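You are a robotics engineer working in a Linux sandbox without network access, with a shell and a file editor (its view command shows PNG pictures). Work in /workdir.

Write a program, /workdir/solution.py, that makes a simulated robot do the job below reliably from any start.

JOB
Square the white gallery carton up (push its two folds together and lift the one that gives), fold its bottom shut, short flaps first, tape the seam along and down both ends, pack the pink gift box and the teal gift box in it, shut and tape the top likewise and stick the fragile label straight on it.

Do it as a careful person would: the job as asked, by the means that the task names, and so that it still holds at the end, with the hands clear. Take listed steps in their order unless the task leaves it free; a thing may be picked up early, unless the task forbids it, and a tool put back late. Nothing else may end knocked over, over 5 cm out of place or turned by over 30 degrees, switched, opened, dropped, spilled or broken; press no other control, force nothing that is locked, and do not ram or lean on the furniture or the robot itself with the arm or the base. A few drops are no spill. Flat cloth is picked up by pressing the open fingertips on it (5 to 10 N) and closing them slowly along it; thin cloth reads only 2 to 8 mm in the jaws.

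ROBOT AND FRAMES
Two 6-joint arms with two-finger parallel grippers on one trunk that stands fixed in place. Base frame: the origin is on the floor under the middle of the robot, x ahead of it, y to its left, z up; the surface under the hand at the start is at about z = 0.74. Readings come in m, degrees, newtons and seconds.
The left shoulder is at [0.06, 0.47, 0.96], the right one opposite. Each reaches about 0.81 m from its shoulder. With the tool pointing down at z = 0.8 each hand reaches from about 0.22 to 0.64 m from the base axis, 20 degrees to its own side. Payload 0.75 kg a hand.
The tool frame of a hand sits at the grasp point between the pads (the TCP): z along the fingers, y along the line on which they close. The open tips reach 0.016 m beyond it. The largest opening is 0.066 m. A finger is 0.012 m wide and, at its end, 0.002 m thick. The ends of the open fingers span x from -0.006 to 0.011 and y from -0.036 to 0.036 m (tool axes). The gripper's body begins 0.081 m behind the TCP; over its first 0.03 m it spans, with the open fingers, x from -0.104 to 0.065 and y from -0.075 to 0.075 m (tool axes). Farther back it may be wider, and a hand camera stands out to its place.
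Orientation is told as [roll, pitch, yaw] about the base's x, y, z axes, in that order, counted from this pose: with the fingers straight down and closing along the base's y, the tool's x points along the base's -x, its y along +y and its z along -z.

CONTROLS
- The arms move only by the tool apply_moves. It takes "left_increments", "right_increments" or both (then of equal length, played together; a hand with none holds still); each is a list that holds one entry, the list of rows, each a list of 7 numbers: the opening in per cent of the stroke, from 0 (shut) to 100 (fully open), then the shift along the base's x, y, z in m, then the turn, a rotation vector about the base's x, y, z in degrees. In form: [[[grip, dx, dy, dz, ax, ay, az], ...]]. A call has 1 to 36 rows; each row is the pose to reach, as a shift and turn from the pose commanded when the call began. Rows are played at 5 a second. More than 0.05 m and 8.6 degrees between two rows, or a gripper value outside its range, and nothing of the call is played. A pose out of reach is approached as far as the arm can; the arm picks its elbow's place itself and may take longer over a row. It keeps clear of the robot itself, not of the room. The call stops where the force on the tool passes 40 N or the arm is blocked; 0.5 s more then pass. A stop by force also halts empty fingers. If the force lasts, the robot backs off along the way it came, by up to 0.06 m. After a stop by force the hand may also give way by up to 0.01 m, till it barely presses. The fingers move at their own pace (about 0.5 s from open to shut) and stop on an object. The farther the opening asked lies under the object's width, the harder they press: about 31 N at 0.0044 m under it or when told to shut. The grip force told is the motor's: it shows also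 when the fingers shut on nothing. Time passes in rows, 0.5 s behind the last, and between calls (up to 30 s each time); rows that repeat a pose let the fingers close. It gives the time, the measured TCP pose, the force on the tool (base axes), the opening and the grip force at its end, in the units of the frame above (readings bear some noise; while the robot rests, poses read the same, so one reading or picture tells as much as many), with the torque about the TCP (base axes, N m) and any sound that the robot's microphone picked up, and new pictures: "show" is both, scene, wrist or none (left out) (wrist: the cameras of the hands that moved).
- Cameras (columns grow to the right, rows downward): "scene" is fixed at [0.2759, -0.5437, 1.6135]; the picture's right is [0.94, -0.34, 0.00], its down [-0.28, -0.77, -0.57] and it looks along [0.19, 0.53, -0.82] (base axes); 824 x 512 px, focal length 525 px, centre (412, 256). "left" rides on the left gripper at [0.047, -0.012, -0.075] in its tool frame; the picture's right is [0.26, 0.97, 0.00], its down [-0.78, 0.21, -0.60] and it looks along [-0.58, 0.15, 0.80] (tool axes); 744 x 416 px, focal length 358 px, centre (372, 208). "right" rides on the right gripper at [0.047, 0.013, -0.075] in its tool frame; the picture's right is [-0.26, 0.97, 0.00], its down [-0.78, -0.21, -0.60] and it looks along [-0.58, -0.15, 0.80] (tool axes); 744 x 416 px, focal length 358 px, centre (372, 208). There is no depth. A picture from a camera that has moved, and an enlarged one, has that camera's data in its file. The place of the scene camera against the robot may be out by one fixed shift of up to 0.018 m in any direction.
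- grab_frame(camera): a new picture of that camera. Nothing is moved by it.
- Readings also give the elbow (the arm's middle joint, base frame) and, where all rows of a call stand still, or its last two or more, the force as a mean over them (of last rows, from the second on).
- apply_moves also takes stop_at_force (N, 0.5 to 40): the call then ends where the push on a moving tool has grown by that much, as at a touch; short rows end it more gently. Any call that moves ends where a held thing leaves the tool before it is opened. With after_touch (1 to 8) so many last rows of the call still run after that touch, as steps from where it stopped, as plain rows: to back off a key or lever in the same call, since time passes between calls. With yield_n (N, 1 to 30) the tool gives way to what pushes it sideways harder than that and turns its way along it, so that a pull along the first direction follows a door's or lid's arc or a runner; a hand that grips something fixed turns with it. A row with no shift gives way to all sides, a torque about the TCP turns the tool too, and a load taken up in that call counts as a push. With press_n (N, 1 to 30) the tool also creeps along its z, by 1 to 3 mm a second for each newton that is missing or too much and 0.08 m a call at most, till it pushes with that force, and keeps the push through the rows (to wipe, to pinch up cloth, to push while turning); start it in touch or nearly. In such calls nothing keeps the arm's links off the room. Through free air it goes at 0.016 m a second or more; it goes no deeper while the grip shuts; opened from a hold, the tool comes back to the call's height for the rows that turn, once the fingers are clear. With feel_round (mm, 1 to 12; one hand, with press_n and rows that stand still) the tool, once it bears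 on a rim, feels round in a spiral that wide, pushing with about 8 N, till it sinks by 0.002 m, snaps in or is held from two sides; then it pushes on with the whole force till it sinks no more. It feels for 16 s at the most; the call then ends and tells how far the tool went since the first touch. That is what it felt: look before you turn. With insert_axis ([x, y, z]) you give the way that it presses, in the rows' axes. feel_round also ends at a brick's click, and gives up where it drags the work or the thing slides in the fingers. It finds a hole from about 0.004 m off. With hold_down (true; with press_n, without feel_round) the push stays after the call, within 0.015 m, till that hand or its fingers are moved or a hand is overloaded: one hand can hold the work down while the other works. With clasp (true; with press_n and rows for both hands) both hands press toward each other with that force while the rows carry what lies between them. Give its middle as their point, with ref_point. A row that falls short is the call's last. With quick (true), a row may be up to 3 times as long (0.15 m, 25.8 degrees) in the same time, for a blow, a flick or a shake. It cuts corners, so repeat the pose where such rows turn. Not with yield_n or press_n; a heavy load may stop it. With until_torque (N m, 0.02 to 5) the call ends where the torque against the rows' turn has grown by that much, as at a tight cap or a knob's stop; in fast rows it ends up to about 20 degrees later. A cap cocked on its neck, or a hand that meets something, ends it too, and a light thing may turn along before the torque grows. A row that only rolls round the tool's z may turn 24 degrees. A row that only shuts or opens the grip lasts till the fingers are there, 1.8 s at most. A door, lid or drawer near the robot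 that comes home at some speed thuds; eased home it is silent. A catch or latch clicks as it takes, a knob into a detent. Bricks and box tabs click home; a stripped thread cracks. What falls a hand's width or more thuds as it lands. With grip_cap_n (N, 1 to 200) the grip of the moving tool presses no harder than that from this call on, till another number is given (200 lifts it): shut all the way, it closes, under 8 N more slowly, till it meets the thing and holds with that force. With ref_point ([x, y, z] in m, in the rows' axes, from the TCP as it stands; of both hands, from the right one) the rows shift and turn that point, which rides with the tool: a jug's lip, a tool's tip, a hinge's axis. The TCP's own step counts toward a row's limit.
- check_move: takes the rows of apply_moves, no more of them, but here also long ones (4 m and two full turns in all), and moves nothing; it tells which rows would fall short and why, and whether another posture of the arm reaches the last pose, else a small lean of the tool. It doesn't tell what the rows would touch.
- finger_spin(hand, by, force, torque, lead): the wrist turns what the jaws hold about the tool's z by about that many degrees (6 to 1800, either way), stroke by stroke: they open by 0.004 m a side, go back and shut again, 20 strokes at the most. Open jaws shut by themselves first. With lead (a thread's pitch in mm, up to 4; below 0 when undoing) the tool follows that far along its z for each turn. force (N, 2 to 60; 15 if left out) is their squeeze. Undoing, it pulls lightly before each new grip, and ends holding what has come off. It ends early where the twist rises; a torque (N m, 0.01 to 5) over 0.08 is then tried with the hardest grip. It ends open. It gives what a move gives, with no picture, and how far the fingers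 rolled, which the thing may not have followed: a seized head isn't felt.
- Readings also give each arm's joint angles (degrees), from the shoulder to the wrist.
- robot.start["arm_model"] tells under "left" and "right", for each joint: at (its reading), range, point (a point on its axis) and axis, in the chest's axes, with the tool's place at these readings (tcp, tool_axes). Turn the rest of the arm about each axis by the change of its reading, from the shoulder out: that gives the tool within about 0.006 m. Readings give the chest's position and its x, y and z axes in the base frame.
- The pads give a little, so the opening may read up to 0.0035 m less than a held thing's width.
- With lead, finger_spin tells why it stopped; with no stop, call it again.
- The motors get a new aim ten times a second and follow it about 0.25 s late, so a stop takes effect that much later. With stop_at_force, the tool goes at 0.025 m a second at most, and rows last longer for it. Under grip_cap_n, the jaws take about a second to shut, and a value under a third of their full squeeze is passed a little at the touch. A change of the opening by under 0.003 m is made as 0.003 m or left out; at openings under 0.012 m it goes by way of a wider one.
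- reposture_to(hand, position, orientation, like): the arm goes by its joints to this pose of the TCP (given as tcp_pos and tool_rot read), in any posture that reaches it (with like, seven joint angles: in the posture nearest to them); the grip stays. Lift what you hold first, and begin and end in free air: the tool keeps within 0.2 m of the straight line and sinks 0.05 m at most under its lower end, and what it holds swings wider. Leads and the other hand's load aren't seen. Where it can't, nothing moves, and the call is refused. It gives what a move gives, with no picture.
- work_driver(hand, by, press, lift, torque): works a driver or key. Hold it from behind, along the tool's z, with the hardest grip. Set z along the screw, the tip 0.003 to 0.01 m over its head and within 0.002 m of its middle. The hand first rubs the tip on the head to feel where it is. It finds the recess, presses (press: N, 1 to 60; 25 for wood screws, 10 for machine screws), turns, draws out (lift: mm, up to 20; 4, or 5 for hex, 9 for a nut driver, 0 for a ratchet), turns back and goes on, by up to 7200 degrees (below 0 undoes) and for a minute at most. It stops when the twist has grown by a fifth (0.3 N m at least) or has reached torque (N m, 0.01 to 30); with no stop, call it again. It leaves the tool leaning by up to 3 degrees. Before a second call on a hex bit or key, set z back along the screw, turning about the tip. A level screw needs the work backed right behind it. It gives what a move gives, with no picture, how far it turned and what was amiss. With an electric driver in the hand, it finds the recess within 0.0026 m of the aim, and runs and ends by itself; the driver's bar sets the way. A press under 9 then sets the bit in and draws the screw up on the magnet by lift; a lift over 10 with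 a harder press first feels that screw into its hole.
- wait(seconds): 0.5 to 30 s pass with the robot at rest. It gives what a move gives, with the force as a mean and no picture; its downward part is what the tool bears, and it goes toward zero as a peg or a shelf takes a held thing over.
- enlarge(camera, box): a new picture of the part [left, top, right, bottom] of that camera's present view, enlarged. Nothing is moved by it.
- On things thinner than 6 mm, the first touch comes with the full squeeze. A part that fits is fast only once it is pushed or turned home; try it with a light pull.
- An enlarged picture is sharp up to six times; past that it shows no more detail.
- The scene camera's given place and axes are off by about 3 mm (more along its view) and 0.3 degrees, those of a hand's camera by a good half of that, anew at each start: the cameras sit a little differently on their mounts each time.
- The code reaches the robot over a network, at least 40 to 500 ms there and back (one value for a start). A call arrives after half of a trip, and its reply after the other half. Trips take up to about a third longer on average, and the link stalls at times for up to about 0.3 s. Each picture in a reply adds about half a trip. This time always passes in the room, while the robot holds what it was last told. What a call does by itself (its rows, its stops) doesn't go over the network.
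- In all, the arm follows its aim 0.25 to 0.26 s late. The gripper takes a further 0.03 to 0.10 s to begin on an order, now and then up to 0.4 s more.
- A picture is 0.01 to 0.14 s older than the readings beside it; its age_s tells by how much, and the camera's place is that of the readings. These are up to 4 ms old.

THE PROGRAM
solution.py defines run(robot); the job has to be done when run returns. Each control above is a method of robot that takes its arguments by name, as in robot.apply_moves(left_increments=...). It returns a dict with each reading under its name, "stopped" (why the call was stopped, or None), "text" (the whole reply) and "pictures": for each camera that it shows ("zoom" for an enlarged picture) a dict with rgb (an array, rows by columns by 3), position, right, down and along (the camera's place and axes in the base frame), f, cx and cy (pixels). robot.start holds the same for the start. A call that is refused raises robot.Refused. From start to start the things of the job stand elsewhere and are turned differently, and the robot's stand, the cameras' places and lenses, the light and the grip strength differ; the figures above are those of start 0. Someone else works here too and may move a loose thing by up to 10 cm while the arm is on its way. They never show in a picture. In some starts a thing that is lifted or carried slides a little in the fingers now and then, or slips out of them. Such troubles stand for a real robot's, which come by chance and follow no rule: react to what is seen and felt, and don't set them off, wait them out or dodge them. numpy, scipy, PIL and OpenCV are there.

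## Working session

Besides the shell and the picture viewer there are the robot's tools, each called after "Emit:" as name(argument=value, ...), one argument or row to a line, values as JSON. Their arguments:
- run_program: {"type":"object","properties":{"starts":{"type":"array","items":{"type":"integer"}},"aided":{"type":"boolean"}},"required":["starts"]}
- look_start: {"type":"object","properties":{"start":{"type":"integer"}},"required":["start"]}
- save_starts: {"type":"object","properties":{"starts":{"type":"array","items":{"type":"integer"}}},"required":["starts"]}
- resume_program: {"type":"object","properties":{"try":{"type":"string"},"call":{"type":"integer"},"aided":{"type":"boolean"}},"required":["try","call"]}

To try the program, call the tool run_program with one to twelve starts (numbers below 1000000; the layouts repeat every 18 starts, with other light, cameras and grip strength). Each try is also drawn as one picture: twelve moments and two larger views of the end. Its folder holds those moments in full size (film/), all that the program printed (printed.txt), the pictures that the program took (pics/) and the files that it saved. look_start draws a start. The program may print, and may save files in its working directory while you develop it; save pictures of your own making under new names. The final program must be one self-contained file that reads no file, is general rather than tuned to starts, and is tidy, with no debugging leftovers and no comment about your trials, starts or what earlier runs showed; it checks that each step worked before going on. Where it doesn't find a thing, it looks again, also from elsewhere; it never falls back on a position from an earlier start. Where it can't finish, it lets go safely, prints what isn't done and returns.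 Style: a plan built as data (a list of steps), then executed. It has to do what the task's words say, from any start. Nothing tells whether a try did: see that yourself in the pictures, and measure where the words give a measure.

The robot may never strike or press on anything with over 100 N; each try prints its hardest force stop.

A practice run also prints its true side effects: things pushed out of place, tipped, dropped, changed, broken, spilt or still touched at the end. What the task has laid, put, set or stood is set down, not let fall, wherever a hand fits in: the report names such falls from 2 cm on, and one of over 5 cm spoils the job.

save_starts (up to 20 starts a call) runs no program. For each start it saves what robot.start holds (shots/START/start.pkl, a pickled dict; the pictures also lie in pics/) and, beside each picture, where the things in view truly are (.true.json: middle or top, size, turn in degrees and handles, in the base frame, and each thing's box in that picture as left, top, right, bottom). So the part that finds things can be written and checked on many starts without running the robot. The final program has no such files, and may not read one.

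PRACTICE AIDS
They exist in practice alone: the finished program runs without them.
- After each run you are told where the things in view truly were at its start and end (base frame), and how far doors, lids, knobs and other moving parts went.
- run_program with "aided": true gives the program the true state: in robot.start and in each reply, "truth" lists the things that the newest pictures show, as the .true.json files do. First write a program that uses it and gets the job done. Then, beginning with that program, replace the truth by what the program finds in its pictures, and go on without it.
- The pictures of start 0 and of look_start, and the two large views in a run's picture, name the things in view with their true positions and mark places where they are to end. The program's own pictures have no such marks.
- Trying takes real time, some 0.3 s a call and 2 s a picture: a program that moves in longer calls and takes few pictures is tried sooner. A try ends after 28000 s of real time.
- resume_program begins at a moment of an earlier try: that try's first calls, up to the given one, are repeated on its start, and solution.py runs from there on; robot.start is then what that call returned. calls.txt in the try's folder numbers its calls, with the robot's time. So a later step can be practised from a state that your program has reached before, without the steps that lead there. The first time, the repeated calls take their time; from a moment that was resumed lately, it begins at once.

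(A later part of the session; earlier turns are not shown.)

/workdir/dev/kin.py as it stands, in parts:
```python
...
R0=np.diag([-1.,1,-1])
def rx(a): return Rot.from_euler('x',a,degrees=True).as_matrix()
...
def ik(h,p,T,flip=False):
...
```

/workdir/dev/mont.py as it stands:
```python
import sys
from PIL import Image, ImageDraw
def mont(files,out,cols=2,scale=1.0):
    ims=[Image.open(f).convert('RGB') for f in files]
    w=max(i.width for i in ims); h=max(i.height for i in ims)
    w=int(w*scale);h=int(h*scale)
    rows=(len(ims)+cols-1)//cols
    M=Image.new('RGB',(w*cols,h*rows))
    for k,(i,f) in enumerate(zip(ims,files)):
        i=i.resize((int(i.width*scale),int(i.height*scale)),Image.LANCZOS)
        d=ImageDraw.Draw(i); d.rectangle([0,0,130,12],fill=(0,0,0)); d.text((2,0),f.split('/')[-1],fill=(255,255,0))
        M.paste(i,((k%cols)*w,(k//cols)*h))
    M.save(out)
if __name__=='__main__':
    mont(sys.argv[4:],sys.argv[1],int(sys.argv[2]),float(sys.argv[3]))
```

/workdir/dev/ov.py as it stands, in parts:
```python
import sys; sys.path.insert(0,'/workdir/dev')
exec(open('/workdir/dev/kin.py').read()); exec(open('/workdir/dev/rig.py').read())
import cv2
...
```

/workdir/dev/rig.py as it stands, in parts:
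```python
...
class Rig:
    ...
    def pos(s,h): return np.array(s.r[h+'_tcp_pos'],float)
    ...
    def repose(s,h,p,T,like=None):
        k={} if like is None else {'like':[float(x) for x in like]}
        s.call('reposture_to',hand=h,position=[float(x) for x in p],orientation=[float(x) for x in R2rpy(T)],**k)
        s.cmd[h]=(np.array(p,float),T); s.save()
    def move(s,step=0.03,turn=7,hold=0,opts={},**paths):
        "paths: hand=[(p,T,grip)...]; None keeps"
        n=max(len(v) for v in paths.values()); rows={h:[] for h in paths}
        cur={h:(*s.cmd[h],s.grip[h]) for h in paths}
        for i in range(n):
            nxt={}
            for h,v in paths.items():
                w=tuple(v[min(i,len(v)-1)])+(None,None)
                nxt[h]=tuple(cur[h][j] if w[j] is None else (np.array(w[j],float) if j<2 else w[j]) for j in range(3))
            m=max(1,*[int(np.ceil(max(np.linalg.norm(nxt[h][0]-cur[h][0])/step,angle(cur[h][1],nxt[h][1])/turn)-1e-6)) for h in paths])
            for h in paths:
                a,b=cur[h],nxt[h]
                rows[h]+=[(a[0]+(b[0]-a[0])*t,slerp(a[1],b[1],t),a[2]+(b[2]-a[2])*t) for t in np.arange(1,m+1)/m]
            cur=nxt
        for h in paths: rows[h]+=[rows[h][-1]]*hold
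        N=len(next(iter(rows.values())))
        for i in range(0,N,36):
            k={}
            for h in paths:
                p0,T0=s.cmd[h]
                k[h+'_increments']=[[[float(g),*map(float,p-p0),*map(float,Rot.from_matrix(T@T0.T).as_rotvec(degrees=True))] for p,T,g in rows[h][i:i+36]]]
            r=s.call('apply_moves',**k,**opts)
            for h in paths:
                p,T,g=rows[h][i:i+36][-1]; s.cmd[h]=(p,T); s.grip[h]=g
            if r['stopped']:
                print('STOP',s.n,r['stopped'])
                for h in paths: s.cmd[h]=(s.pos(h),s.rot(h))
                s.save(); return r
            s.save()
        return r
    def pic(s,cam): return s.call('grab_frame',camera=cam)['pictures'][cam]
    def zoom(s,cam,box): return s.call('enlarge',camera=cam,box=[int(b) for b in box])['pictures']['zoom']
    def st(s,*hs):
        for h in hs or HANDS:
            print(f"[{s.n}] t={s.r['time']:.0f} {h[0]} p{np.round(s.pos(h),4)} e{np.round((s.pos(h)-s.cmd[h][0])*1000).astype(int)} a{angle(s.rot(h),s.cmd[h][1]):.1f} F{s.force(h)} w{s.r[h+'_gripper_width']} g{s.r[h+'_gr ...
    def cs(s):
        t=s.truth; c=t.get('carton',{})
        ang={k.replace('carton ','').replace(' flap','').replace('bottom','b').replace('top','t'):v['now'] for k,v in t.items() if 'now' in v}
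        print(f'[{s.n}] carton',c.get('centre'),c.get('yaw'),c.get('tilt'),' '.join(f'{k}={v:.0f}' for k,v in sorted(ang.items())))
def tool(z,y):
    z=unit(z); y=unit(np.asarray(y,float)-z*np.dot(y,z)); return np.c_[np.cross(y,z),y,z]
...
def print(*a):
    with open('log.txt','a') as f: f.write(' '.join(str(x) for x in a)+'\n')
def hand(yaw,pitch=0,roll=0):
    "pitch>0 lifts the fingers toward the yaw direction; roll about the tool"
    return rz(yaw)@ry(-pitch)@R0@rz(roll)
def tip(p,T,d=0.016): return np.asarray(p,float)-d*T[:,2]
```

View /workdir/pics/m.png

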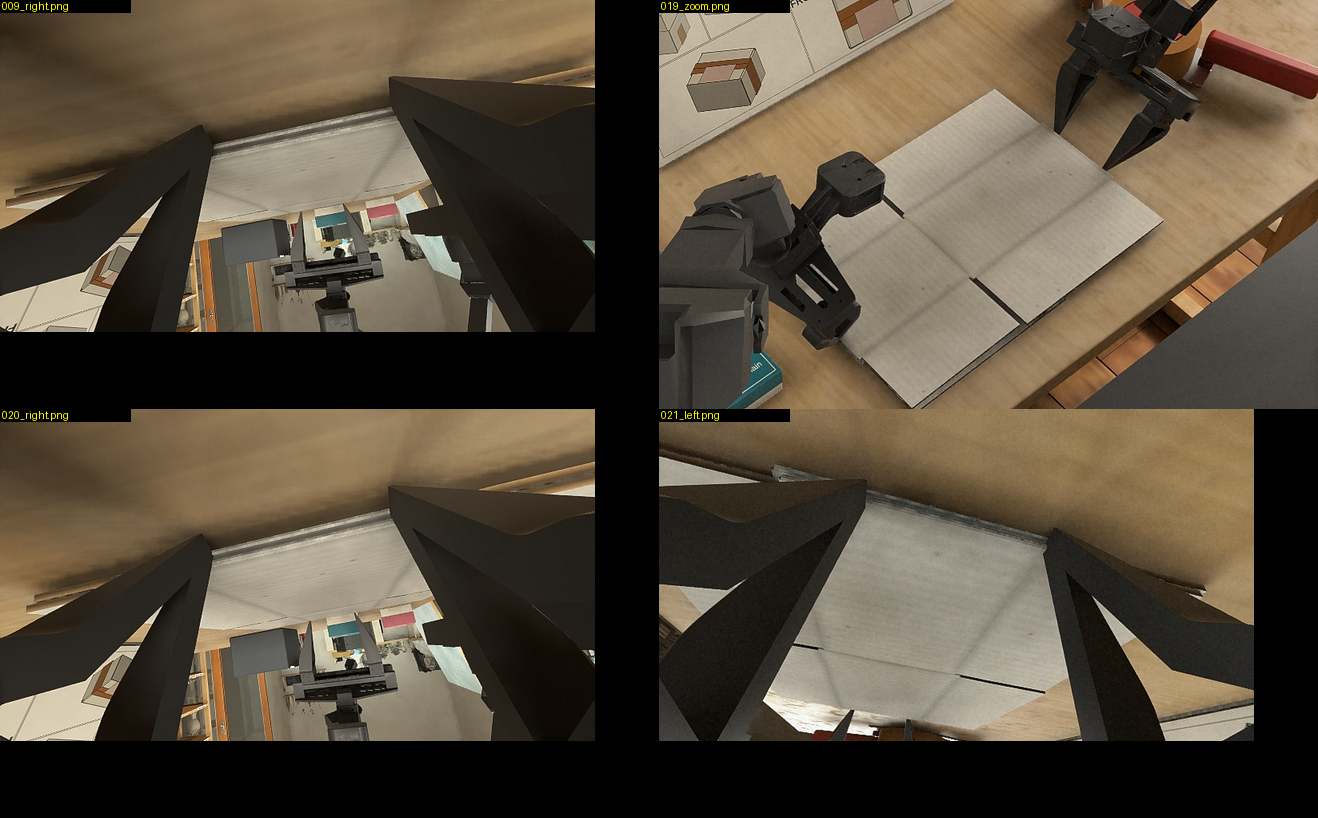

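```bash
cd /workdir; cat > dev/e4.py <<'E'
def run(robot):
    g=Rig(robot)
    p0=g.cmd['right'][0].copy(); T=g.cmd['right'][1]
    for th in (2,4,6,9,12,16,20,25,30,40,50,60):
        a=np.radians(th); pre=min(th/20,1)*0.012
        r=g.move(right=[(p0+[0,0.14*(1-np.cos(a))-pre,0.14*np.sin(a)],)],step=0.008); g.st('right'); g.cs()
        if th in(12,30): g.zoom('scene',[330,120,630,340])
    g.zoom('scene',[330,120,630,340]); g.cs()
    g.pic('right')
E
dev/mk dev/e4.py 006 16
```

```text
(no output)
```

Emit:
resume_program(
  try="006_start7",
  call=16,
  aided=true,
)

```text
start 7: the program ran to its end; ended at 36 s after 16 calls; force stops 0; side effects: pk carton right is still touched; pk carton back is still touched; pk carton left is still touched; pk carton left top is still touched; picture: runs/007_start7/film.png
truly, at the start (base frame, m): white gallery carton middle [0.42, -0.02, 0.742], turned -90.0 degrees; pink gift box middle [0.302, 0.265, 0.757], turned -81.0 degrees; white gallery carton inside top [0.375, -0.02, 0.813], turned -90.0 degrees; teal gift box middle [0.408, 0.231, 0.757], turned -88.0 degrees; fragile label middle [0.542, 0.253, 0.815], turned -86.0 degrees; white gallery carton left bottom flap middle [0.338, 0.01, 0.748], turned to 0.0 degrees (shut 90.0, open 0.0); white gallery carton front bottom flap middle [0.334, -0.02, 0.742], turned to 0.0 degrees (shut 90.0, open 0.0); white gallery carton left wall middle [0.42, 0.01, 0.748], turned to 2.0 degrees (shut 90.0, open 0.0); white gallery carton back bottom flap middle [0.334, -0.16, 0.751], turned to 0.0 degrees (shut 90.0, open 0.0); white gallery carton back wall middle [0.42, -0.16, 0.751], turned to 178.0 degrees (shut 90.0, open 0.0); white gallery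 carton left top flap middle [0.502, 0.01, 0.748], turned to 0.0 degrees (shut 90.0, open 0.0); white gallery carton front top flap middle [0.506, -0.02, 0.742], turned to 0.0 degrees (shut 90.0, open 0.0); white gallery carton back top flap middle [0.506, -0.16, 0.751], turned to 0.0 degrees (shut 90.0, open 0.0); label feeder middle [0.568, 0.254, 0.777], turned -86.0 degrees
truly, at the end (base frame, m): white gallery carton middle [0.418, 0.008, 0.772], turned -88.0 degrees; pink gift box middle [0.302, 0.265, 0.757], turned -81.0 degrees; white gallery carton inside top [0.373, 0.029, 0.84], turned -88.0 degrees; teal gift box middle [0.408, 0.231, 0.757], turned -88.0 degrees; fragile label middle [0.542, 0.253, 0.815], turned -86.0 degrees; white gallery carton left wall middle [0.417, 0.039, 0.769], turned to 2.1 degrees (shut 90.0, open 0.0); white gallery carton right wall middle [0.423, -0.153, 0.826], turned to 2.0 degrees (shut 90.0, open 0.0); white gallery carton left top flap middle [0.499, 0.041, 0.769], turned to 0.0 degrees (shut 90.0, open 0.0); white gallery carton right top flap middle [0.505, -0.15, 0.826], turned to -0.0 degrees (shut 90.0, open 0.0); white gallery carton back wall middle [0.422, -0.122, 0.823], turned to 178.0 degrees (shut 90.0, open 0.0); white gallery carton left bottom flap middle [0.334, 0.036, 0.769], turned to 0.0 degrees (shut 90.0, open 0.0); white gallery carton front top flap middle [0.504, 0.011, 0.772], turned to 0.0 degrees (shut 90.0, open 0.0); white gallery carton right bottom flap middle [0.341, -0.156, 0.826], turned to -0.0 degrees (shut 90.0, open 0.0); white gallery carton back top flap middle [0.508, -0.12, 0.823], turned to 0.0 degrees (shut 90.0, open 0.0); white gallery carton front bottom flap middle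 [0.332, 0.005, 0.772], turned to 0.0 degrees (shut 90.0, open 0.0); white gallery carton back bottom flap middle [0.336, -0.125, 0.823], turned to 0.0 degrees (shut 90.0, open 0.0)
truly, parts that move: white gallery carton left bottom flap turns from 90 (shut) to 0 (open) degrees: 0 at the start, 0 to 0 on the way, 0 at the end; white gallery carton front bottom flap turns from 90 (shut) to 0 (open) degrees: 0 at the start, 0 to 0 on the way, 0 at the end; white gallery carton left wall turns from 90 (shut) to 0 (open) degrees: 2 at the start, 2 to 2.1 on the way, 2.1 at the end; white gallery carton back bottom flap turns from 90 (shut) to 0 (open) degrees: 0 at the start, 0 to 0 on the way, 0 at the end; white gallery carton back wall turns from 90 (shut) to 0 (open) degrees: 178 at the start, 178 to 178 on the way, 178 at the end; white gallery carton left top flap turns from 90 (shut) to 0 (open) degrees: 0 at the start, 0 to 0 on the way, 0 at the end; white gallery carton front top flap turns from 90 (shut) to 0 (open) degrees: 0 at the start, 0 to 0 on the way, 0 at the end; white gallery carton back top flap turns from 90 (shut) to 0 (open) degrees: 0 at the start, 0 to 0 on the way, 0 at the end
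```

```bash
cd /workdir; R=$(dev/last); echo $R; cat $R/log.txt; head -3 $R/calls.txt; tail -2 $R/calls.txt; python3 dev/mont.py pics/m.png 2 0.8 $(ls $R/pics/*.png | tail -4)
```

```text
/workdir/runs/007_start7
[17] t=22 r p[ 0.4232 -0.257   0.7588] e[  8 -15  -2] a2.5 F[ -4.2 -14.2   4.8] w0.066 g0.0
[17] carton [0.413, -0.002, 0.742] -88.0 0 back b=0 back t=0 back wall=178 front b=0 front t=0 left b=0 left t=0 left wall=2 right b=-0 right t=-0 right wall=2
[18] t=23 r p[ 0.422  -0.2572  0.759 ] e[  7 -15  -6] a2.5 F[ -0.1 -11.6   1.1] w0.066 g0.1
[18] carton [0.414, -0.002, 0.742] -89.0 0 back b=0 back t=0 back wall=178 front b=0 front t=0 left b=0 left t=0 left wall=2 right b=-0 right t=-0 right wall=2
[19] t=24 r p[ 0.4204 -0.2567  0.7597] e[  5 -13 -11] a2.7 F[  3.  -10.4  -4.2] w0.066 g0.1
[19] carton [0.414, -0.002, 0.742] -89.0 0 back b=0 back t=0 back wall=178 front b=0 front t=0 left b=0 left t=0 left wall=2 right b=-0 right t=-0 right wall=2
[20] t=24 r p[ 0.42   -0.2565  0.765 ] e[  5 -12 -13] a2.9 F[ 8.6 -7.3 -7.3] w0.066 g0.0
[20] carton [0.414, -0.002, 0.743] -89.0 1 back b=0 back t=0 back wall=178 front b=0 front t=0 left b=0 left t=0 left wall=2 right b=-0 right t=-0 right wall=2
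[21] t=25 r p[ 0.4202 -0.256   0.7734] e[  5 -11 -11] a2.7 F[10.2 -5.8 -8.3] w0.066 g0.0
[21] carton [0.414, -0.002, 0.746] -88.0 2 back b=0 back t=0 back wall=178 front b=0 front t=0 left b=0 left t=0 left wall=2 right b=-0 right t=-0 right wall=2
[23] t=27 r p[ 0.42   -0.2552  0.7836] e[  5 -11 -11] a2.8 F[ 6.8 -5.8 -8. ] w0.066 g0.1
[23] carton [0.414, -0.002, 0.749] -88.0 4 back b=0 back t=0 back wall=178 front b=0 front t=0 left b=0 left t=0 left wall=2 right b=-0 right t=-0 right wall=2
[24] t=28 r p[ 0.4195 -0.2544  0.7925] e[  5 -10 -11] a2.7 F[ 5.3 -5.1 -6.9] w0.066 g0.0
[24] carton [0.414, -0.001, 0.751] -88.0 5 back b=0 back t=0 back wall=178 front b=0 front t=0 left b=0 left t=0 left wall=2 right b=-0 right t=-0 right wall=2
[25] t=29 r p[ 0.4197 -0.2525  0.8028] e[  5 -13 -12] a2.9 F[  3.  -11.3  -6.2] w0.066 g0.1
[25] carton [0.414, -0.001, 0.754] -88.0 7 back b=0 back t=0 back wall=178 front b=0 front t=0 left b=0 left t=0 left wall=2 right b=-0 right t=-0 right wall=2
[26] t=30 r p[ 0.4193 -0.2507  0.8124] e[  4 -17 -13] a3.2 F[ -2.2 -14.   -5.3] w0.066 g0.1
[26] carton [0.414, -0.001, 0.757] -88.0 9 back b=0 back t=0 back wall=178 front b=0 front t=0 left b=0 left t=0 left wall=2 right b=-0 right t=-0 right wall=2
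[28] t=32 r p[ 0.4251 -0.245   0.8324] e[ 10 -25 -13] a3.4 F[ -2.1 -22.8  -1.3] w0.066 g0.0
[28] carton [0.414, 0.001, 0.763] -89.0 12 back b=0 back t=0 back wall=178 front b=0 front t=0 left b=0 left t=0 left wall=2 right b=-0 right t=-0 right wall=2
[29] t=34 r p[ 0.4327 -0.2375  0.8516] e[ 18 -35 -11] a3.8 F[ -1.1 -30.4  -0.1] w0.066 g0.1
[29] carton [0.414, 0.004, 0.768] -89.0 15 back b=0 back t=0 back wall=178 front b=0 front t=0 left b=0 left t=0 left wall=2 right b=-0 right t=-0 right wall=2
[30] t=35 r p[ 0.4405 -0.2303  0.8644] e[ 26 -48 -12] a4.5 F[ -2.6 -38.5   2.2] w0.066 g0.0
[30] carton [0.418, 0.008, 0.772] -88.0 18 back b=0 back t=0 back wall=178 front b=0 front t=0 left b=0 left t=0 left wall=2 right b=-0 right t=-0 right wall=2
[31] carton [0.418, 0.008, 0.772] -88.0 18 back b=0 back t=0 back wall=178 front b=0 front t=0 left b=0 left t=0 left wall=2 right b=-0 right t=-0 right wall=2
1 1.9 s reposture_to
2 5.0 s reposture_to
3 6.5 s apply_moves
31 35.1 s enlarge
32 35.4 s grab_frame
```

View /workdir/pics/m.png

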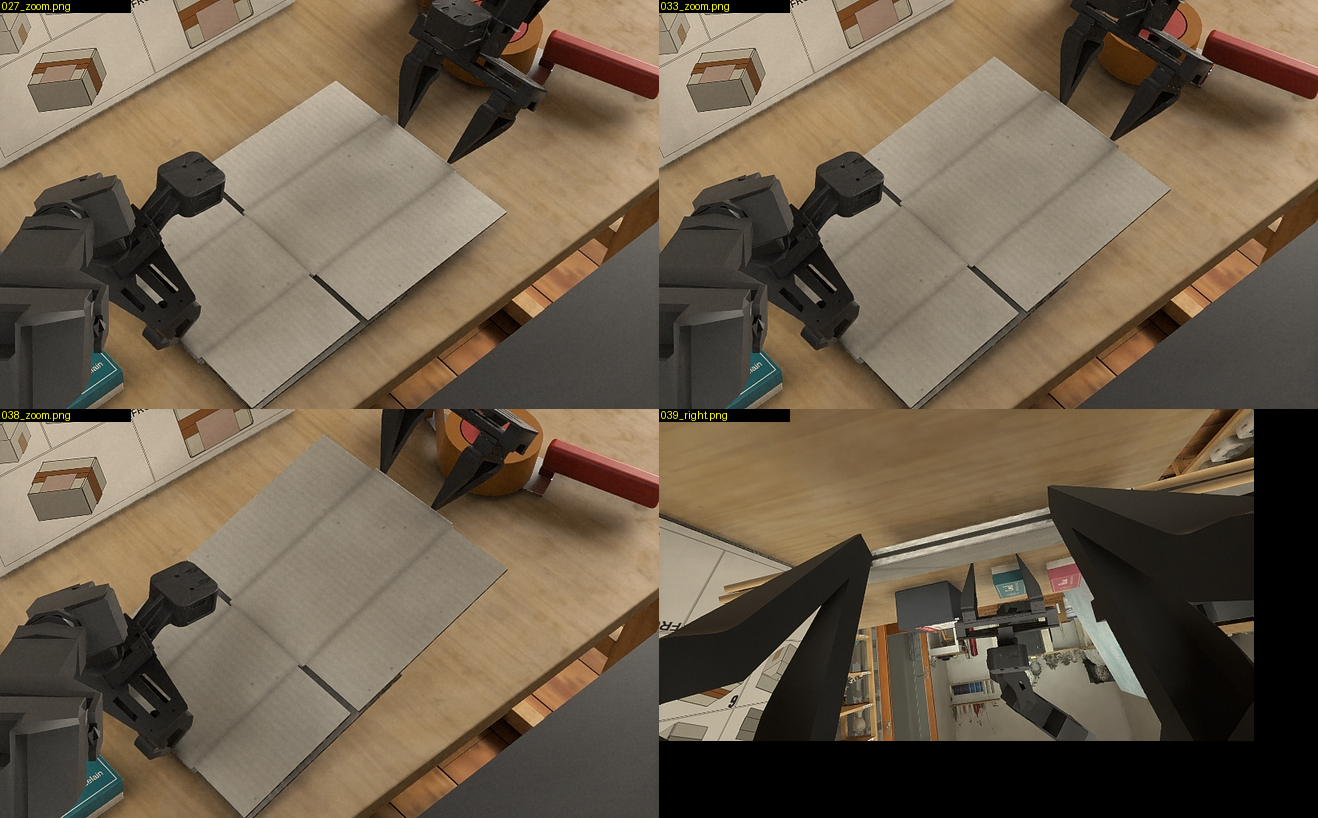

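```bash
cd /workdir
python3 - <<'E'
s=open('/workdir/dev/rig.py').read()
a=s.index('    def cs(s):'); b=s.index('def tool(')
s=s[:a]+'''    def th(s): return s.truth['carton left wall']['now']
    def cs(s,tag=''):
        t=s.truth; c=t.get('carton',{})
        f=lambda e:' '.join(f"{w[0].upper()}{t[k]['now']:.0f}" for w in ('left','right','front','back') for k in [f'carton {w} {e} flap'] if k in t)
        print(f'[{s.n}]{tag}',c.get('centre'),c.get('yaw'),c.get('tilt'),'th',s.th(),'bot',f('bottom'),'top',f('top'))
'''+s[b:]
open('/workdir/dev/rig.py','w').write(s)
E
cat > dev/e5.py <<'E'
def run(robot):
    g=Rig(robot)
    def attempt(TL,gL,dzL,TR,gR,dzR,first=False):
        cx,cy,_=g.truth['carton']['centre']
        if first:
            g.repose('left',tip([cx,cy+0.13,0.86],TL),TL); g.repose('right',tip([cx,cy-0.27,0.86],TR),TR)
        g.move(left=[(tip([cx,cy+0.125,0.82],TL),TL,gL),(tip([cx,cy+0.12,0.76],TL),)],right=[(tip([cx,cy-0.265,0.82],TR),TR,gR),(tip([cx,cy-0.26,0.76],TR),)])
        g.move(left=[(tip([cx,cy+0.12,0.72],TL),)],step=0.003,opts=dict(stop_at_force=14))
        g.move(right=[(tip([cx,cy-0.26,0.72],TR),)],step=0.003,opts=dict(stop_at_force=14))
        L=g.cmd['left'][0]+[0,0,dzL]; R=g.cmd['right'][0]+[0,0,dzR]
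        g.move(left=[(L+[0,-0.028,0],)],right=[(R+[0,0.028,0],)],step=0.005); g.cs(' touch'); g.st()
        g.zoom('right',[222,40,522,210])
        for d,z in ((0.04,0.005),(0.05,0.015),(0.055,0.025)):
            g.move(left=[(L+[0,-d,0],)],right=[(R+[0,d,z],)],step=0.004,hold=8); g.st('right'); g.cs()
            if g.th()>8: return True
        g.move(left=[(L+[0,-0.028,0],),(L,),(L+[0,0,0.05],)],right=[(R+[0,0.028,0],),(R,),(R+[0,0,0.05],)],step=0.01)
    for i,a in enumerate([(hand(-90,10),100,-0.004,hand(90,30),100,0.0),
              (hand(-90,40,90),0,-0.004,hand(90,40,-90),0,0.002),
              (hand(-90,40,90),0,-0.004,hand(90,40),100,0.0),
              (hand(-90,35),100,-0.004,hand(90,55),100,-0.003)]):
        print('try',i)
        if attempt(*a,first=i==0): break
    g.zoom('scene',[330,120,630,340]); g.cs()
E
dev/mk dev/e5.py
```

```text
(no output)
```

Emit:
run_program(
  starts=[7],
  aided=true,
)

```text
start 7: the program ran to its end; ended at 97 s after 39 calls; force stops 2, the hardest at 40 N; side effects: none; picture: runs/008_start7/film.png
truly, at the start (base frame, m): white gallery carton middle [0.42, -0.02, 0.742], turned -90.0 degrees; pink gift box middle [0.302, 0.265, 0.757], turned -81.0 degrees; white gallery carton inside top [0.375, -0.02, 0.813], turned -90.0 degrees; teal gift box middle [0.408, 0.231, 0.757], turned -88.0 degrees; fragile label middle [0.542, 0.253, 0.815], turned -86.0 degrees; white gallery carton left bottom flap middle [0.338, 0.01, 0.748], turned to 0.0 degrees (shut 90.0, open 0.0); white gallery carton front bottom flap middle [0.334, -0.02, 0.742], turned to 0.0 degrees (shut 90.0, open 0.0); white gallery carton left wall middle [0.42, 0.01, 0.748], turned to 2.0 degrees (shut 90.0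, open 0.0); white gallery carton back bottom flap middle [0.334, -0.16, 0.751], turned to 0.0 degrees (shut 90.0, open 0.0); white gallery carton back wall middle [0.42, -0.16, 0.751], turned to 178.0 degrees (shut 90.0, open 0.0); white gallery carton left top flap middle [0.502, 0.01, 0.748], turned to 0.0 degrees (shut 90.0, open 0.0); white gallery carton front top flap middle [0.506, -0.02, 0.742], turned to 0.0 degrees (shut 90.0, open 0.0); white gallery carton back top flap middle [0.506, -0.16, 0.751], turned to 0.0 degrees (shut 90.0, open 0.0); label feeder middle [0.568, 0.254, 0.777], turned -86.0 degrees
truly, at the end (base frame, m): white gallery carton middle [0.429, 0.017, 0.742], turned -88.0 degrees; pink gift box middle [0.302, 0.265, 0.757], turned -81.0 degrees; white gallery carton inside top [0.385, 0.015, 0.813], turned -88.0 degrees; teal gift box middle [0.408, 0.231, 0.757], turned -88.0 degrees; fragile label middle [0.542, 0.253, 0.815], turned -86.0 degrees; white gallery carton left wall middle [0.428, 0.047, 0.748], turned to 2.0 degrees (shut 90.0, open 0.0); white gallery carton left bottom flap middle [0.346, 0.044, 0.748], turned to 0.0 degrees (shut 90.0, open 0.0); white gallery carton left top flap middle [0.51, 0.05, 0.748], turned to 0.0 degrees (shut 90.0, open 0.0); white gallery carton front bottom flap middle [0.343, 0.014, 0.742], turned to 0.0 degrees (shut 90.0, open 0.0); white gallery carton front top flap middle [0.515, 0.02, 0.742], turned to 0.0 degrees (shut 90.0, open 0.0); red tape gun middle [0.45, -0.435, 0.769], turned 20.0 degrees; white gallery carton right wall middle [0.435, -0.153, 0.744], turned to 2.0 degrees (shut 90.0, open 0.0); white gallery carton back wall middle [0.434, -0.123, 0.751], turned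 to 178.0 degrees (shut 90.0, open 0.0); white gallery carton right top flap middle [0.518, -0.15, 0.744], turned to -0.0 degrees (shut 90.0, open 0.0); white gallery carton back bottom flap middle [0.348, -0.126, 0.751], turned to 0.0 degrees (shut 90.0, open 0.0); label feeder middle [0.568, 0.254, 0.777], turned -86.0 degrees
truly, parts that move: white gallery carton left bottom flap turns from 90 (shut) to 0 (open) degrees: 0 at the start, 0 to 0 on the way, 0 at the end; white gallery carton front bottom flap turns from 90 (shut) to 0 (open) degrees: 0 at the start, 0 to 0 on the way, 0 at the end; white gallery carton left wall turns from 90 (shut) to 0 (open) degrees: 2 at the start, 2 to 2 on the way, 2 at the end; white gallery carton back bottom flap turns from 90 (shut) to 0 (open) degrees: 0 at the start, 0 to 0 on the way, 0 at the end; white gallery carton back wall turns from 90 (shut) to 0 (open) degrees: 178 at the start, 178 to 178 on the way, 178 at the end; white gallery carton left top flap turns from 90 (shut) to 0 (open) degrees: 0 at the start, 0 to 0 on the way, 0 at the end; white gallery carton front top flap turns from 90 (shut) to 0 (open) degrees: 0 at the start, 0 to 0 on the way, 0 at the end; white gallery carton back top flap turns from 90 (shut) to 0 (open) degrees: 0 at the start, 0 to 0 on the way, 0 at the end
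```

```bash
cd /workdir; R=$(dev/last); echo $R; grep -v "^STOP.*changed" $R/log.txt; python3 dev/mont.py pics/m.png 2 0.8 $(ls $R/pics/*zoom.png | head -4)
```

```text
/workdir/runs/008_start7
try 0
[6] touch [0.42, -0.016, 0.742] -88.0 0 th 2.0 bot L0 F0 B0 top L0 F0 B0
[6] t=13 l p[0.4237 0.0837 0.7622] e[4 7 6] a0.6 F[-11.8  17.6   5.1] w0.0658 g0.0
[6] t=13 r p[ 0.4211 -0.2691  0.7603] e[  2 -10   1] a2.2 F[-8.1 -9.6  5.7] w0.066 g0.0
[8] t=17 r p[ 0.4239 -0.2693  0.7601] e[  5 -22  -4] a3.5 F[ -6.2 -22.4   2. ] w0.066 g0.1
[8] [0.426, -0.017, 0.742] -89.0 0 th 2.0 bot L0 F0 B0 top L0 F0 B0
STOP 9 stopped in row 4 (left hand): the force on the tool passed its limit at 40 N (the readings are from after the stop); the commanded pose is now the measured one
[9] t=18 r p[ 0.4257 -0.2701  0.7603] e[0 0 0] a0.0 F[ 1.2 -2.   2. ] w0.066 g0.1
[9] [0.429, -0.018, 0.742] -89.0 0 th 2.0 bot L0 F0 B0 top L0 F0 B0
STOP 10 stopped in row 12 (left hand): the force on the tool passed its limit at 40 N (the readings are from after the stop); the commanded pose is now the measured one
[10] t=21 r p[ 0.4211 -0.2668  0.7633] e[0 0 0] a0.0 F[-1.3 -1.  -0.1] w0.066 g0.2
[10] [0.431, -0.017, 0.743] -90.0 1 th 2.0 bot L0 F0 B0 top L0 F0 B0
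try 1
[15] touch [0.429, -0.014, 0.742] -89.0 0 th 2.0 bot L0 F0 B0 top L0 F0 B0
[15] t=34 l p[0.4265 0.0886 0.7878] e[-3  0 60] a26.7 F[-8.   6.9  2.1] w0.0 g20.1
[15] t=34 r p[ 0.424  -0.259   0.8197] e[-5 -3 85] a34.0 F[-8.3 -2.9  3.2] w0.0 g18.2
[17] t=37 r p[ 0.4252 -0.2471  0.8237] e[-4 -3 84] a34.2 F[-7.1 -3.3  2.9] w0.0 g17.9
[17] [0.429, -0.014, 0.742] -89.0 0 th 2.0 bot L0 R-0 F0 B0 top L0 F0 B0
[18] t=40 r p[ 0.4243 -0.2386  0.826 ] e[-5 -4 77] a34.8 F[-3.3 -1.7 -4.7] w0.0 g18.1
[18] [0.429, -0.014, 0.742] -89.0 0 th 2.0 bot L0 R-0 F0 B0 top L0 F0 B0
[19] t=43 r p[ 0.4235 -0.2341  0.8301] e[-6 -5 71] a35.2 F[-0.4 -0.5 -7.8] w0.0 g17.7
[19] [0.429, -0.014, 0.742] -89.0 0 th 2.0 bot L0 R-0 F0 B0 top L0 F0 B0
try 2
[24] touch [0.429, -0.014, 0.742] -89.0 0 th 2.0 bot L0 R-0 F0 B0 top L0 F0 B0
[24] t=59 l p[0.4256 0.0879 0.7879] e[-3  0 60] a26.6 F[-7.4  7.1  4.4] w0.0 g20.0
[24] t=59 r p[ 0.4251 -0.2597  0.818 ] e[-4 -3 86] a34.3 F[-9.8 -2.8  3.8] w0.066 g0.0
[26] t=63 r p[ 0.4251 -0.2483  0.8205] e[-4 -4 83] a34.3 F[-7.5 -2.9  2.6] w0.066 g0.1
[26] [0.429, -0.014, 0.742] -89.0 0 th 2.0 bot L0 R-0 F0 B0 top L0 F0 B0
[27] t=66 r p[ 0.4239 -0.2387  0.8231] e[-5 -4 76] a35.2 F[-4.5 -1.1 -2.3] w0.066 g0.0
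[27] [0.429, -0.014, 0.742] -89.0 0 th 2.0 bot L0 R-0 F0 B0 top L0 F0 B0
[28] t=69 r p[ 0.4226 -0.2338  0.8279] e[-6 -5 71] a35.8 F[-0.8 -0.7 -7.2] w0.066 g0.0
[28] [0.429, -0.014, 0.742] -89.0 0 th 2.0 bot L0 R-0 F0 B0 top L0 F0 B0
try 3
[33] touch [0.429, -0.014, 0.742] -89.0 0 th 2.0 bot L0 R-0 F0 B0 top L0 F0 B0
[33] t=85 l p[0.4276 0.0866 0.7879] e[-1 -1 59] a26.9 F[-9.6  7.6  3.1] w0.0658 g0.0
[33] t=85 r p[ 0.4243 -0.262   0.812 ] e[-5 -3 86] a34.4 F[-8.8 -1.9  4.6] w0.066 g0.1
[35] t=88 r p[ 0.4261 -0.2501  0.8142] e[-3 -3 83] a34.6 F[-7.1 -2.8  2.3] w0.066 g0.1
[35] [0.429, -0.014, 0.742] -89.0 0 th 2.0 bot L0 R-0 F0 B0 top L0 F0 B0
[36] t=91 r p[ 0.4223 -0.2405  0.8149] e[-7 -3 74] a35.7 F[-0.7 -1.4 -4.6] w0.066 g0.1
[36] [0.429, -0.014, 0.742] -89.0 0 th 2.0 bot L0 R-0 F0 B0 top L0 F0 B0
[37] t=94 r p[ 0.4227 -0.2355  0.8221] e[-6 -3 71] a36.2 F[-1.4 -0.2 -6.2] w0.066 g0.0
[37] [0.429, -0.014, 0.742] -89.0 0 th 2.0 bot L0 R-0 F0 B0 top L0 F0 B0
[39] [0.429, 0.017, 0.742] -88.0 0 th 2.0 bot L0 R-0 F0 B0 top L0 F0 B0
```

View /workdir/pics/m.png

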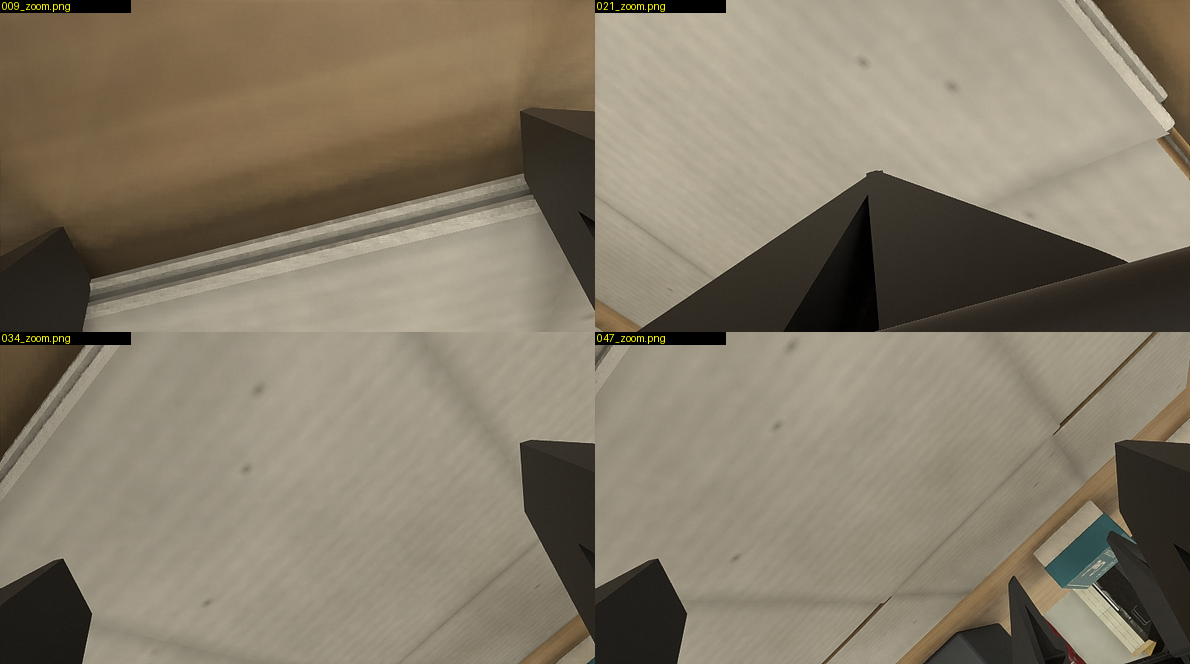

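```bash
cd /workdir; python3 - <<'E'
s=open('/workdir/dev/rig.py').read()
s=s.replace('''        N=len(next(iter(rows.values())))
''','''        N=len(next(iter(rows.values())))
        for h in paths:
            bad=follow(h,s.q(h),[r[:2] for r in rows[h]])
            if bad: raise RuntimeError(f'{h} {bad}')
''')
s=s.replace('''            if r['stopped']:
''','''            extra=[l for l in r['text'].split('\\n') if not l.startswith(('time','left_','right_','chest','left joints','right joints','stopped in'))]
            if extra: print('TEXT',s.n,extra)
            if r['stopped']:
''')
s=s.replace("print('STOP',s.n,r['stopped'])","print('STOP',s.n,r['stopped'][:75])")
s=s.replace('''    def pic(s,cam)''','''    def servo(s,tol=0.001,n=4,axes=(1,1,1),**goal):
        for _ in range(n):
            e={h:(np.asarray(p)-s.pos(h))*axes for h,p in goal.items()}
            e={h:v for h,v in e.items() if np.abs(v).max()>tol}
            if not e: break
            s.move(**{h:[(s.cmd[h][0]+v,)] for h,v in e.items()})
    def pic(s,cam)''')
s+='''
LO=np.array([-175,-104,-1,2,-175,-105,-175.]); HI=np.array([175,70,1,178,175,126,175.])
def follow(h,q,poses):
    for i,(p,T) in enumerate(poses):
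        c=[ik(h,p,T,f) for f in (False,True)]
        if c[0] is None: return f'row {i} out of reach {np.round(p,3)}'
        c=[q+(x-q+180)%360-180 for x in c]
        n=min(c,key=lambda x:np.abs(x-q).sum())
        if (n<LO).any() or (n>HI).any(): return f'row {i} limit {np.round(n)} {np.round(p,3)}'
        q=n
'''
open('/workdir/dev/rig.py','w').write(s)
E
cat > dev/e5.py <<'E'
def run(robot):
    g=Rig(robot)
    cx,cy,_=g.truth['carton']['centre']
    TL=rx(-30)@R0; TR=rx(22)@R0
    g.repose('left',tip([cx,cy+0.12,0.86],TL),TL); g.repose('right',tip([cx,cy-0.26,0.86],TR),TR)
    g.move(left=[(None,None,0),(tip([cx,cy+0.12,0.76],TL),)],right=[(None,None,0),(tip([cx,cy-0.255,0.76],TR),)])
    g.move(left=[(tip([cx,cy+0.12,0.72],TL),)],step=0.003,opts=dict(stop_at_force=14))
    g.move(right=[(tip([cx,cy-0.255,0.72],TR),)],step=0.003,opts=dict(stop_at_force=14)); g.st()
    L=g.cmd['left'][0]+[0,0,-0.004]; R=g.pos('right')
    for dz in (0.008,0.006,0.0045,0.003,0.01):
        print('dz',dz)
        g.move(right=[(R+[0,0,dz+0.01],),(R+[0,0,dz-0.002],)],left=[(L,)]); g.servo(right=R+[0,0,dz],axes=(0,0,1),tol=0.0006)
        Rc=g.cmd['right'][0]
        g.move(left=[(L+[0,-0.025,0],)],right=[(Rc+[0,0.025,0],)],step=0.005); g.cs(' touch'); g.st()
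        g.zoom('right',[282,60,462,160])
        for d,z in ((0.035,0.004),(0.042,0.015)):
            g.move(left=[(L+[0,-d+0.005,0],)],right=[(Rc+[0,d+0.005,z],)],step=0.004,hold=12); g.st('right'); g.cs()
            if g.th()>6: break
        if g.th()>6: break
        g.move(left=[(L+[0,-0.025,0],),(L,)],right=[(Rc+[0,0.025,0],),(Rc,)],step=0.01)
    g.zoom('scene',[330,120,630,340]); g.cs()
E
dev/mk dev/e5.py
```

```text
(no output)
```

Emit:
run_program(
  starts=[7],
  aided=true,
)

```text
start 7: the program ran to its end; ended at 94 s after 56 calls; force stops 1, the hardest at 51 N; side effects: pk carton back is still touched; picture: runs/009_start7/film.png
truly, at the start (base frame, m): white gallery carton middle [0.42, -0.02, 0.742], turned -90.0 degrees; pink gift box middle [0.302, 0.265, 0.757], turned -81.0 degrees; white gallery carton inside top [0.375, -0.02, 0.813], turned -90.0 degrees; teal gift box middle [0.408, 0.231, 0.757], turned -88.0 degrees; fragile label middle [0.542, 0.253, 0.815], turned -86.0 degrees; white gallery carton left bottom flap middle [0.338, 0.01, 0.748], turned to 0.0 degrees (shut 90.0, open 0.0); white gallery carton front bottom flap middle [0.334, -0.02, 0.742], turned to 0.0 degrees (shut 90.0, open 0.0); white gallery carton left wall middle [0.42, 0.01, 0.748], turned to 2.0 degrees (shut 90.0, open 0.0); white gallery carton back bottom flap middle [0.334, -0.16, 0.751], turned to 0.0 degrees (shut 90.0, open 0.0); white gallery carton back wall middle [0.42, -0.16, 0.751], turned to 178.0 degrees (shut 90.0, open 0.0); white gallery carton left top flap middle [0.502, 0.01, 0.748], turned to 0.0 degrees (shut 90.0, open 0.0); white gallery carton front top flap middle [0.506, -0.02, 0.742], turned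 to 0.0 degrees (shut 90.0, open 0.0); white gallery carton back top flap middle [0.506, -0.16, 0.751], turned to 0.0 degrees (shut 90.0, open 0.0); label feeder middle [0.568, 0.254, 0.777], turned -86.0 degrees
truly, at the end (base frame, m): white gallery carton middle [0.45, -0.073, 0.745], turned -97.0 degrees; pink gift box middle [0.302, 0.265, 0.757], turned -81.0 degrees; white gallery carton inside top [0.405, -0.071, 0.817], turned -97.0 degrees; teal gift box middle [0.408, 0.231, 0.757], turned -88.0 degrees; fragile label middle [0.542, 0.253, 0.815], turned -86.0 degrees; white gallery carton back wall middle [0.434, -0.212, 0.749], turned to 178.0 degrees (shut 90.0, open 0.0); white gallery carton back bottom flap middle [0.348, -0.203, 0.749], turned to 0.0 degrees (shut 90.0, open 0.0); white gallery carton back top flap middle [0.519, -0.222, 0.749], turned to 0.0 degrees (shut 90.0, open 0.0); white gallery carton left bottom flap middle [0.371, -0.034, 0.753], turned to 0.0 degrees (shut 90.0, open 0.0); white gallery carton left wall middle [0.453, -0.044, 0.753], turned to 2.0 degrees (shut 90.0, open 0.0); red tape gun middle [0.45, -0.435, 0.769], turned 20.0 degrees; white gallery carton front bottom flap middle [0.364, -0.063, 0.745], turned to 0.0 degrees (shut 90.0, open 0.0); white gallery carton left top flap middle [0.535, -0.053, 0.753], turned to 0.0 degrees (shut 90.0, open 0.0); white gallery carton front top flap middle [0.535, -0.083, 0.745], turned to -0.0 degrees (shut 90.0, open 0.0); label feeder middle [0.568, 0.254, 0.777], turned -86.0 degrees; carton leaflet middle [0.779, -0.093, 0.873], turned -89.0 degrees
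truly, parts that move: white gallery carton left bottom flap turns from 90 (shut) to 0 (open) degrees: 0 at the start, 0 to 0 on the way, 0 at the end; white gallery carton front bottom flap turns from 90 (shut) to 0 (open) degrees: 0 at the start, 0 to 0 on the way, 0 at the end; white gallery carton left wall turns from 90 (shut) to 0 (open) degrees: 2 at the start, 2 to 2 on the way, 2 at the end; white gallery carton back bottom flap turns from 90 (shut) to 0 (open) degrees: 0 at the start, 0 to 0 on the way, 0 at the end; white gallery carton back wall turns from 90 (shut) to 0 (open) degrees: 178 at the start, 178 to 178 on the way, 178 at the end; white gallery carton left top flap turns from 90 (shut) to 0 (open) degrees: 0 at the start, 0 to 0 on the way, 0 at the end; white gallery carton front top flap turns from 90 (shut) to 0 (open) degrees: 0 at the start, 0 to 0 on the way, -0 at the end; white gallery carton back top flap turns from 90 (shut) to 0 (open) degrees: 0 at the start, 0 to 0 on the way, 0 at the end
```

```bash
cd /workdir; R=$(dev/last); echo $R; grep -v "^STOP.*changed" $R/log.txt; python3 dev/mont.py pics/m.png 3 0.55 $(ls $R/pics/*zoom.png | head -6)
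```

```text
/workdir/runs/009_start7
[5] t=12 l p[0.417  0.1106 0.7585] e[-1  1  0] a0.6 F[-0.8  0.3  2.4] w0.0 g20.4
[5] t=12 r p[ 0.4195 -0.2809  0.7561] e[0 0 0] a0.0 F[-2.6  0.   3.1] w0.0 g20.5
dz 0.008
[11] touch [0.42, -0.021, 0.742] -90.0 0 th 2.0 bot L0 F0 B0 top L0 F0 B0
[11] t=18 l p[0.4189 0.0881 0.7588] e[1 3 5] a0.4 F[-8.9  7.2  4.1] w0.0 g20.3
[11] t=18 r p[ 0.4152 -0.2597  0.7706] e[-4 -4 -3] a1.0 F[-4.4 -2.1 -0.4] w0.0 g19.8
[13] t=22 r p[ 0.4178 -0.2432  0.7762] e[-2 -2 -2] a0.5 F[-5.1 -2.5 -0.8] w0.0 g20.9
[13] [0.42, -0.027, 0.742] -90.0 0 th 2.0 bot L0 F0 B0 top L0 F0 B0
[14] t=26 r p[ 0.4148 -0.2382  0.7787] e[ -5  -4 -10] a1.4 F[-0.5 -1.  -6.1] w0.0 g20.6
[14] [0.42, -0.034, 0.742] -90.0 0 th 2.0 bot L0 F0 B0 top L0 F0 B0
dz 0.006
[21] touch [0.423, -0.019, 0.745] -89.0 2 th 2.0 bot L0 F-0 B0 top L0 F-0 B0
[21] t=34 l p[0.4193 0.0893 0.7589] e[1 5 5] a0.4 F[-12.5  13.9   8.7] w0.0 g20.1
[21] t=34 r p[ 0.4244 -0.2638  0.763 ] e[ 5 -8 11] a1.1 F[-11.9 -12.8  17.7] w0.0 g20.0
[23] t=39 r p[ 0.4248 -0.248   0.7642] e[ 5 -7  8] a1.1 F[-6.  -9.7 11.2] w0.0 g20.6
[23] [0.425, -0.02, 0.745] -90.0 2 th 2.0 bot L0 F-0 B0 top L0 F-0 B0
[24] t=42 r p[ 0.4182 -0.2378  0.7655] e[-1 -4 -2] a0.6 F[-3.6 -1.9 -1. ] w0.0 g21.0
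[24] [0.425, -0.028, 0.745] -90.0 2 th 2.0 bot L0 F-0 B0 top L0 F-0 B0
dz 0.0045
[31] touch [0.44, -0.048, 0.745] -91.0 2 th 2.0 bot L0 F-0 B0 top L0 F-0 B0
[31] t=51 l p[0.4183 0.0861 0.7587] e[0 1 5] a0.3 F[-8.3  7.4  3.7] w0.0 g19.8
[31] t=51 r p[ 0.4298 -0.2622  0.7644] e[10 -6 20] a2.4 F[-10.2 -13.5  27. ] w0.0 g20.4
[33] t=55 r p[ 0.4305 -0.2465  0.7646] e[11 -6 17] a2.3 F[ -6.3 -11.7  21. ] w0.0 g20.3
[33] [0.442, -0.033, 0.745] -91.0 2 th 2.0 bot L0 F-0 B0 top L0 F-0 B0
[34] t=59 r p[ 0.4241 -0.2375  0.7653] e[ 5 -4  6] a1.0 F[-4.8 -5.2  5.3] w0.0 g21.0
[34] [0.443, -0.032, 0.745] -92.0 2 th 2.0 bot L0 F-0 B0 top L0 F-0 B0
dz 0.003
TEXT 40 ['stops so far: 1, the hardest at 51 N']
STOP 40 stopped in row 1 (right hand): the force on the tool passed its limit at 51
TEXT 41 ['stops so far: 1, the hardest at 51 N']
[41] touch [0.448, -0.061, 0.745] -94.0 2 th 2.0 bot L0 F-0 B0 top L0 F-0 B0
[41] t=68 l p[0.417  0.0793 0.7624] e[-1 -5  8] a0.8 F[-8.   7.3  2.8] w0.0 g20.2
[41] t=68 r p[ 0.4249 -0.2532  0.7665] e[-2 -5  0] a0.1 F[-8.4 -4.2  5.4] w0.0 g0.0
TEXT 43 ['stops so far: 1, the hardest at 51 N']
[43] t=72 r p[ 0.4267 -0.2372  0.7698] e[ 0 -4  0] a0.3 F[-7.  -3.6  4.2] w0.0 g0.0
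[43] [0.449, -0.058, 0.742] -94.0 0 th 2.0 bot L0 F0 B0 top L0 F-0 B0
TEXT 44 ['stops so far: 1, the hardest at 51 N']
[44] t=76 r p[ 0.4239 -0.232   0.7718] e[-3 -5 -9] a1.1 F[-3.2 -2.2 -3.8] w0.0 g0.1
[44] [0.449, -0.058, 0.742] -94.0 0 th 2.0 bot L0 F0 B0 top L0 F-0 B0
TEXT 45 ['stops so far: 1, the hardest at 51 N']
dz 0.01
TEXT 46 ['stops so far: 1, the hardest at 51 N']
TEXT 47 ['stops so far: 1, the hardest at 51 N']
TEXT 48 ['stops so far: 1, the hardest at 51 N']
TEXT 49 ['stops so far: 1, the hardest at 51 N']
TEXT 50 ['stops so far: 1, the hardest at 51 N']
TEXT 51 ['stops so far: 1, the hardest at 51 N']
[51] touch [0.45, -0.071, 0.742] -97.0 0 th 2.0 bot L0 F0 B0 top L0 F-0 B0
[51] t=84 l p[0.4173 0.0801 0.7621] e[-1 -5  8] a0.7 F[-7.9  8.   4. ] w0.0 g20.0
[51] t=84 r p[ 0.4183 -0.2595  0.7692] e[-1 -4  1] a0.1 F[-7.9 -4.6  3.5] w0.0 g0.0
TEXT 53 ['stops so far: 1, the hardest at 51 N']
[53] t=88 r p[ 0.4192 -0.2446  0.7732] e[ 0 -4  1] a0.1 F[-7.2 -3.8  3.3] w0.0 g0.0
[53] [0.45, -0.071, 0.742] -97.0 0 th 2.0 bot L0 F0 B0 top L0 F-0 B0
TEXT 54 ['stops so far: 1, the hardest at 51 N']
[54] t=92 r p[ 0.4169 -0.2387  0.7752] e[-3 -5 -8] a1.1 F[-4.1 -0.9 -3.4] w0.0 g0.2
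[54] [0.45, -0.071, 0.742] -97.0 0 th 2.0 bot L0 F0 B0 top L0 F-0 B0
TEXT 55 ['stops so far: 1, the hardest at 51 N']
[56] [0.45, -0.073, 0.745] -97.0 2 th 2.0 bot L0 F0 B0 top L0 F-0 B0
```

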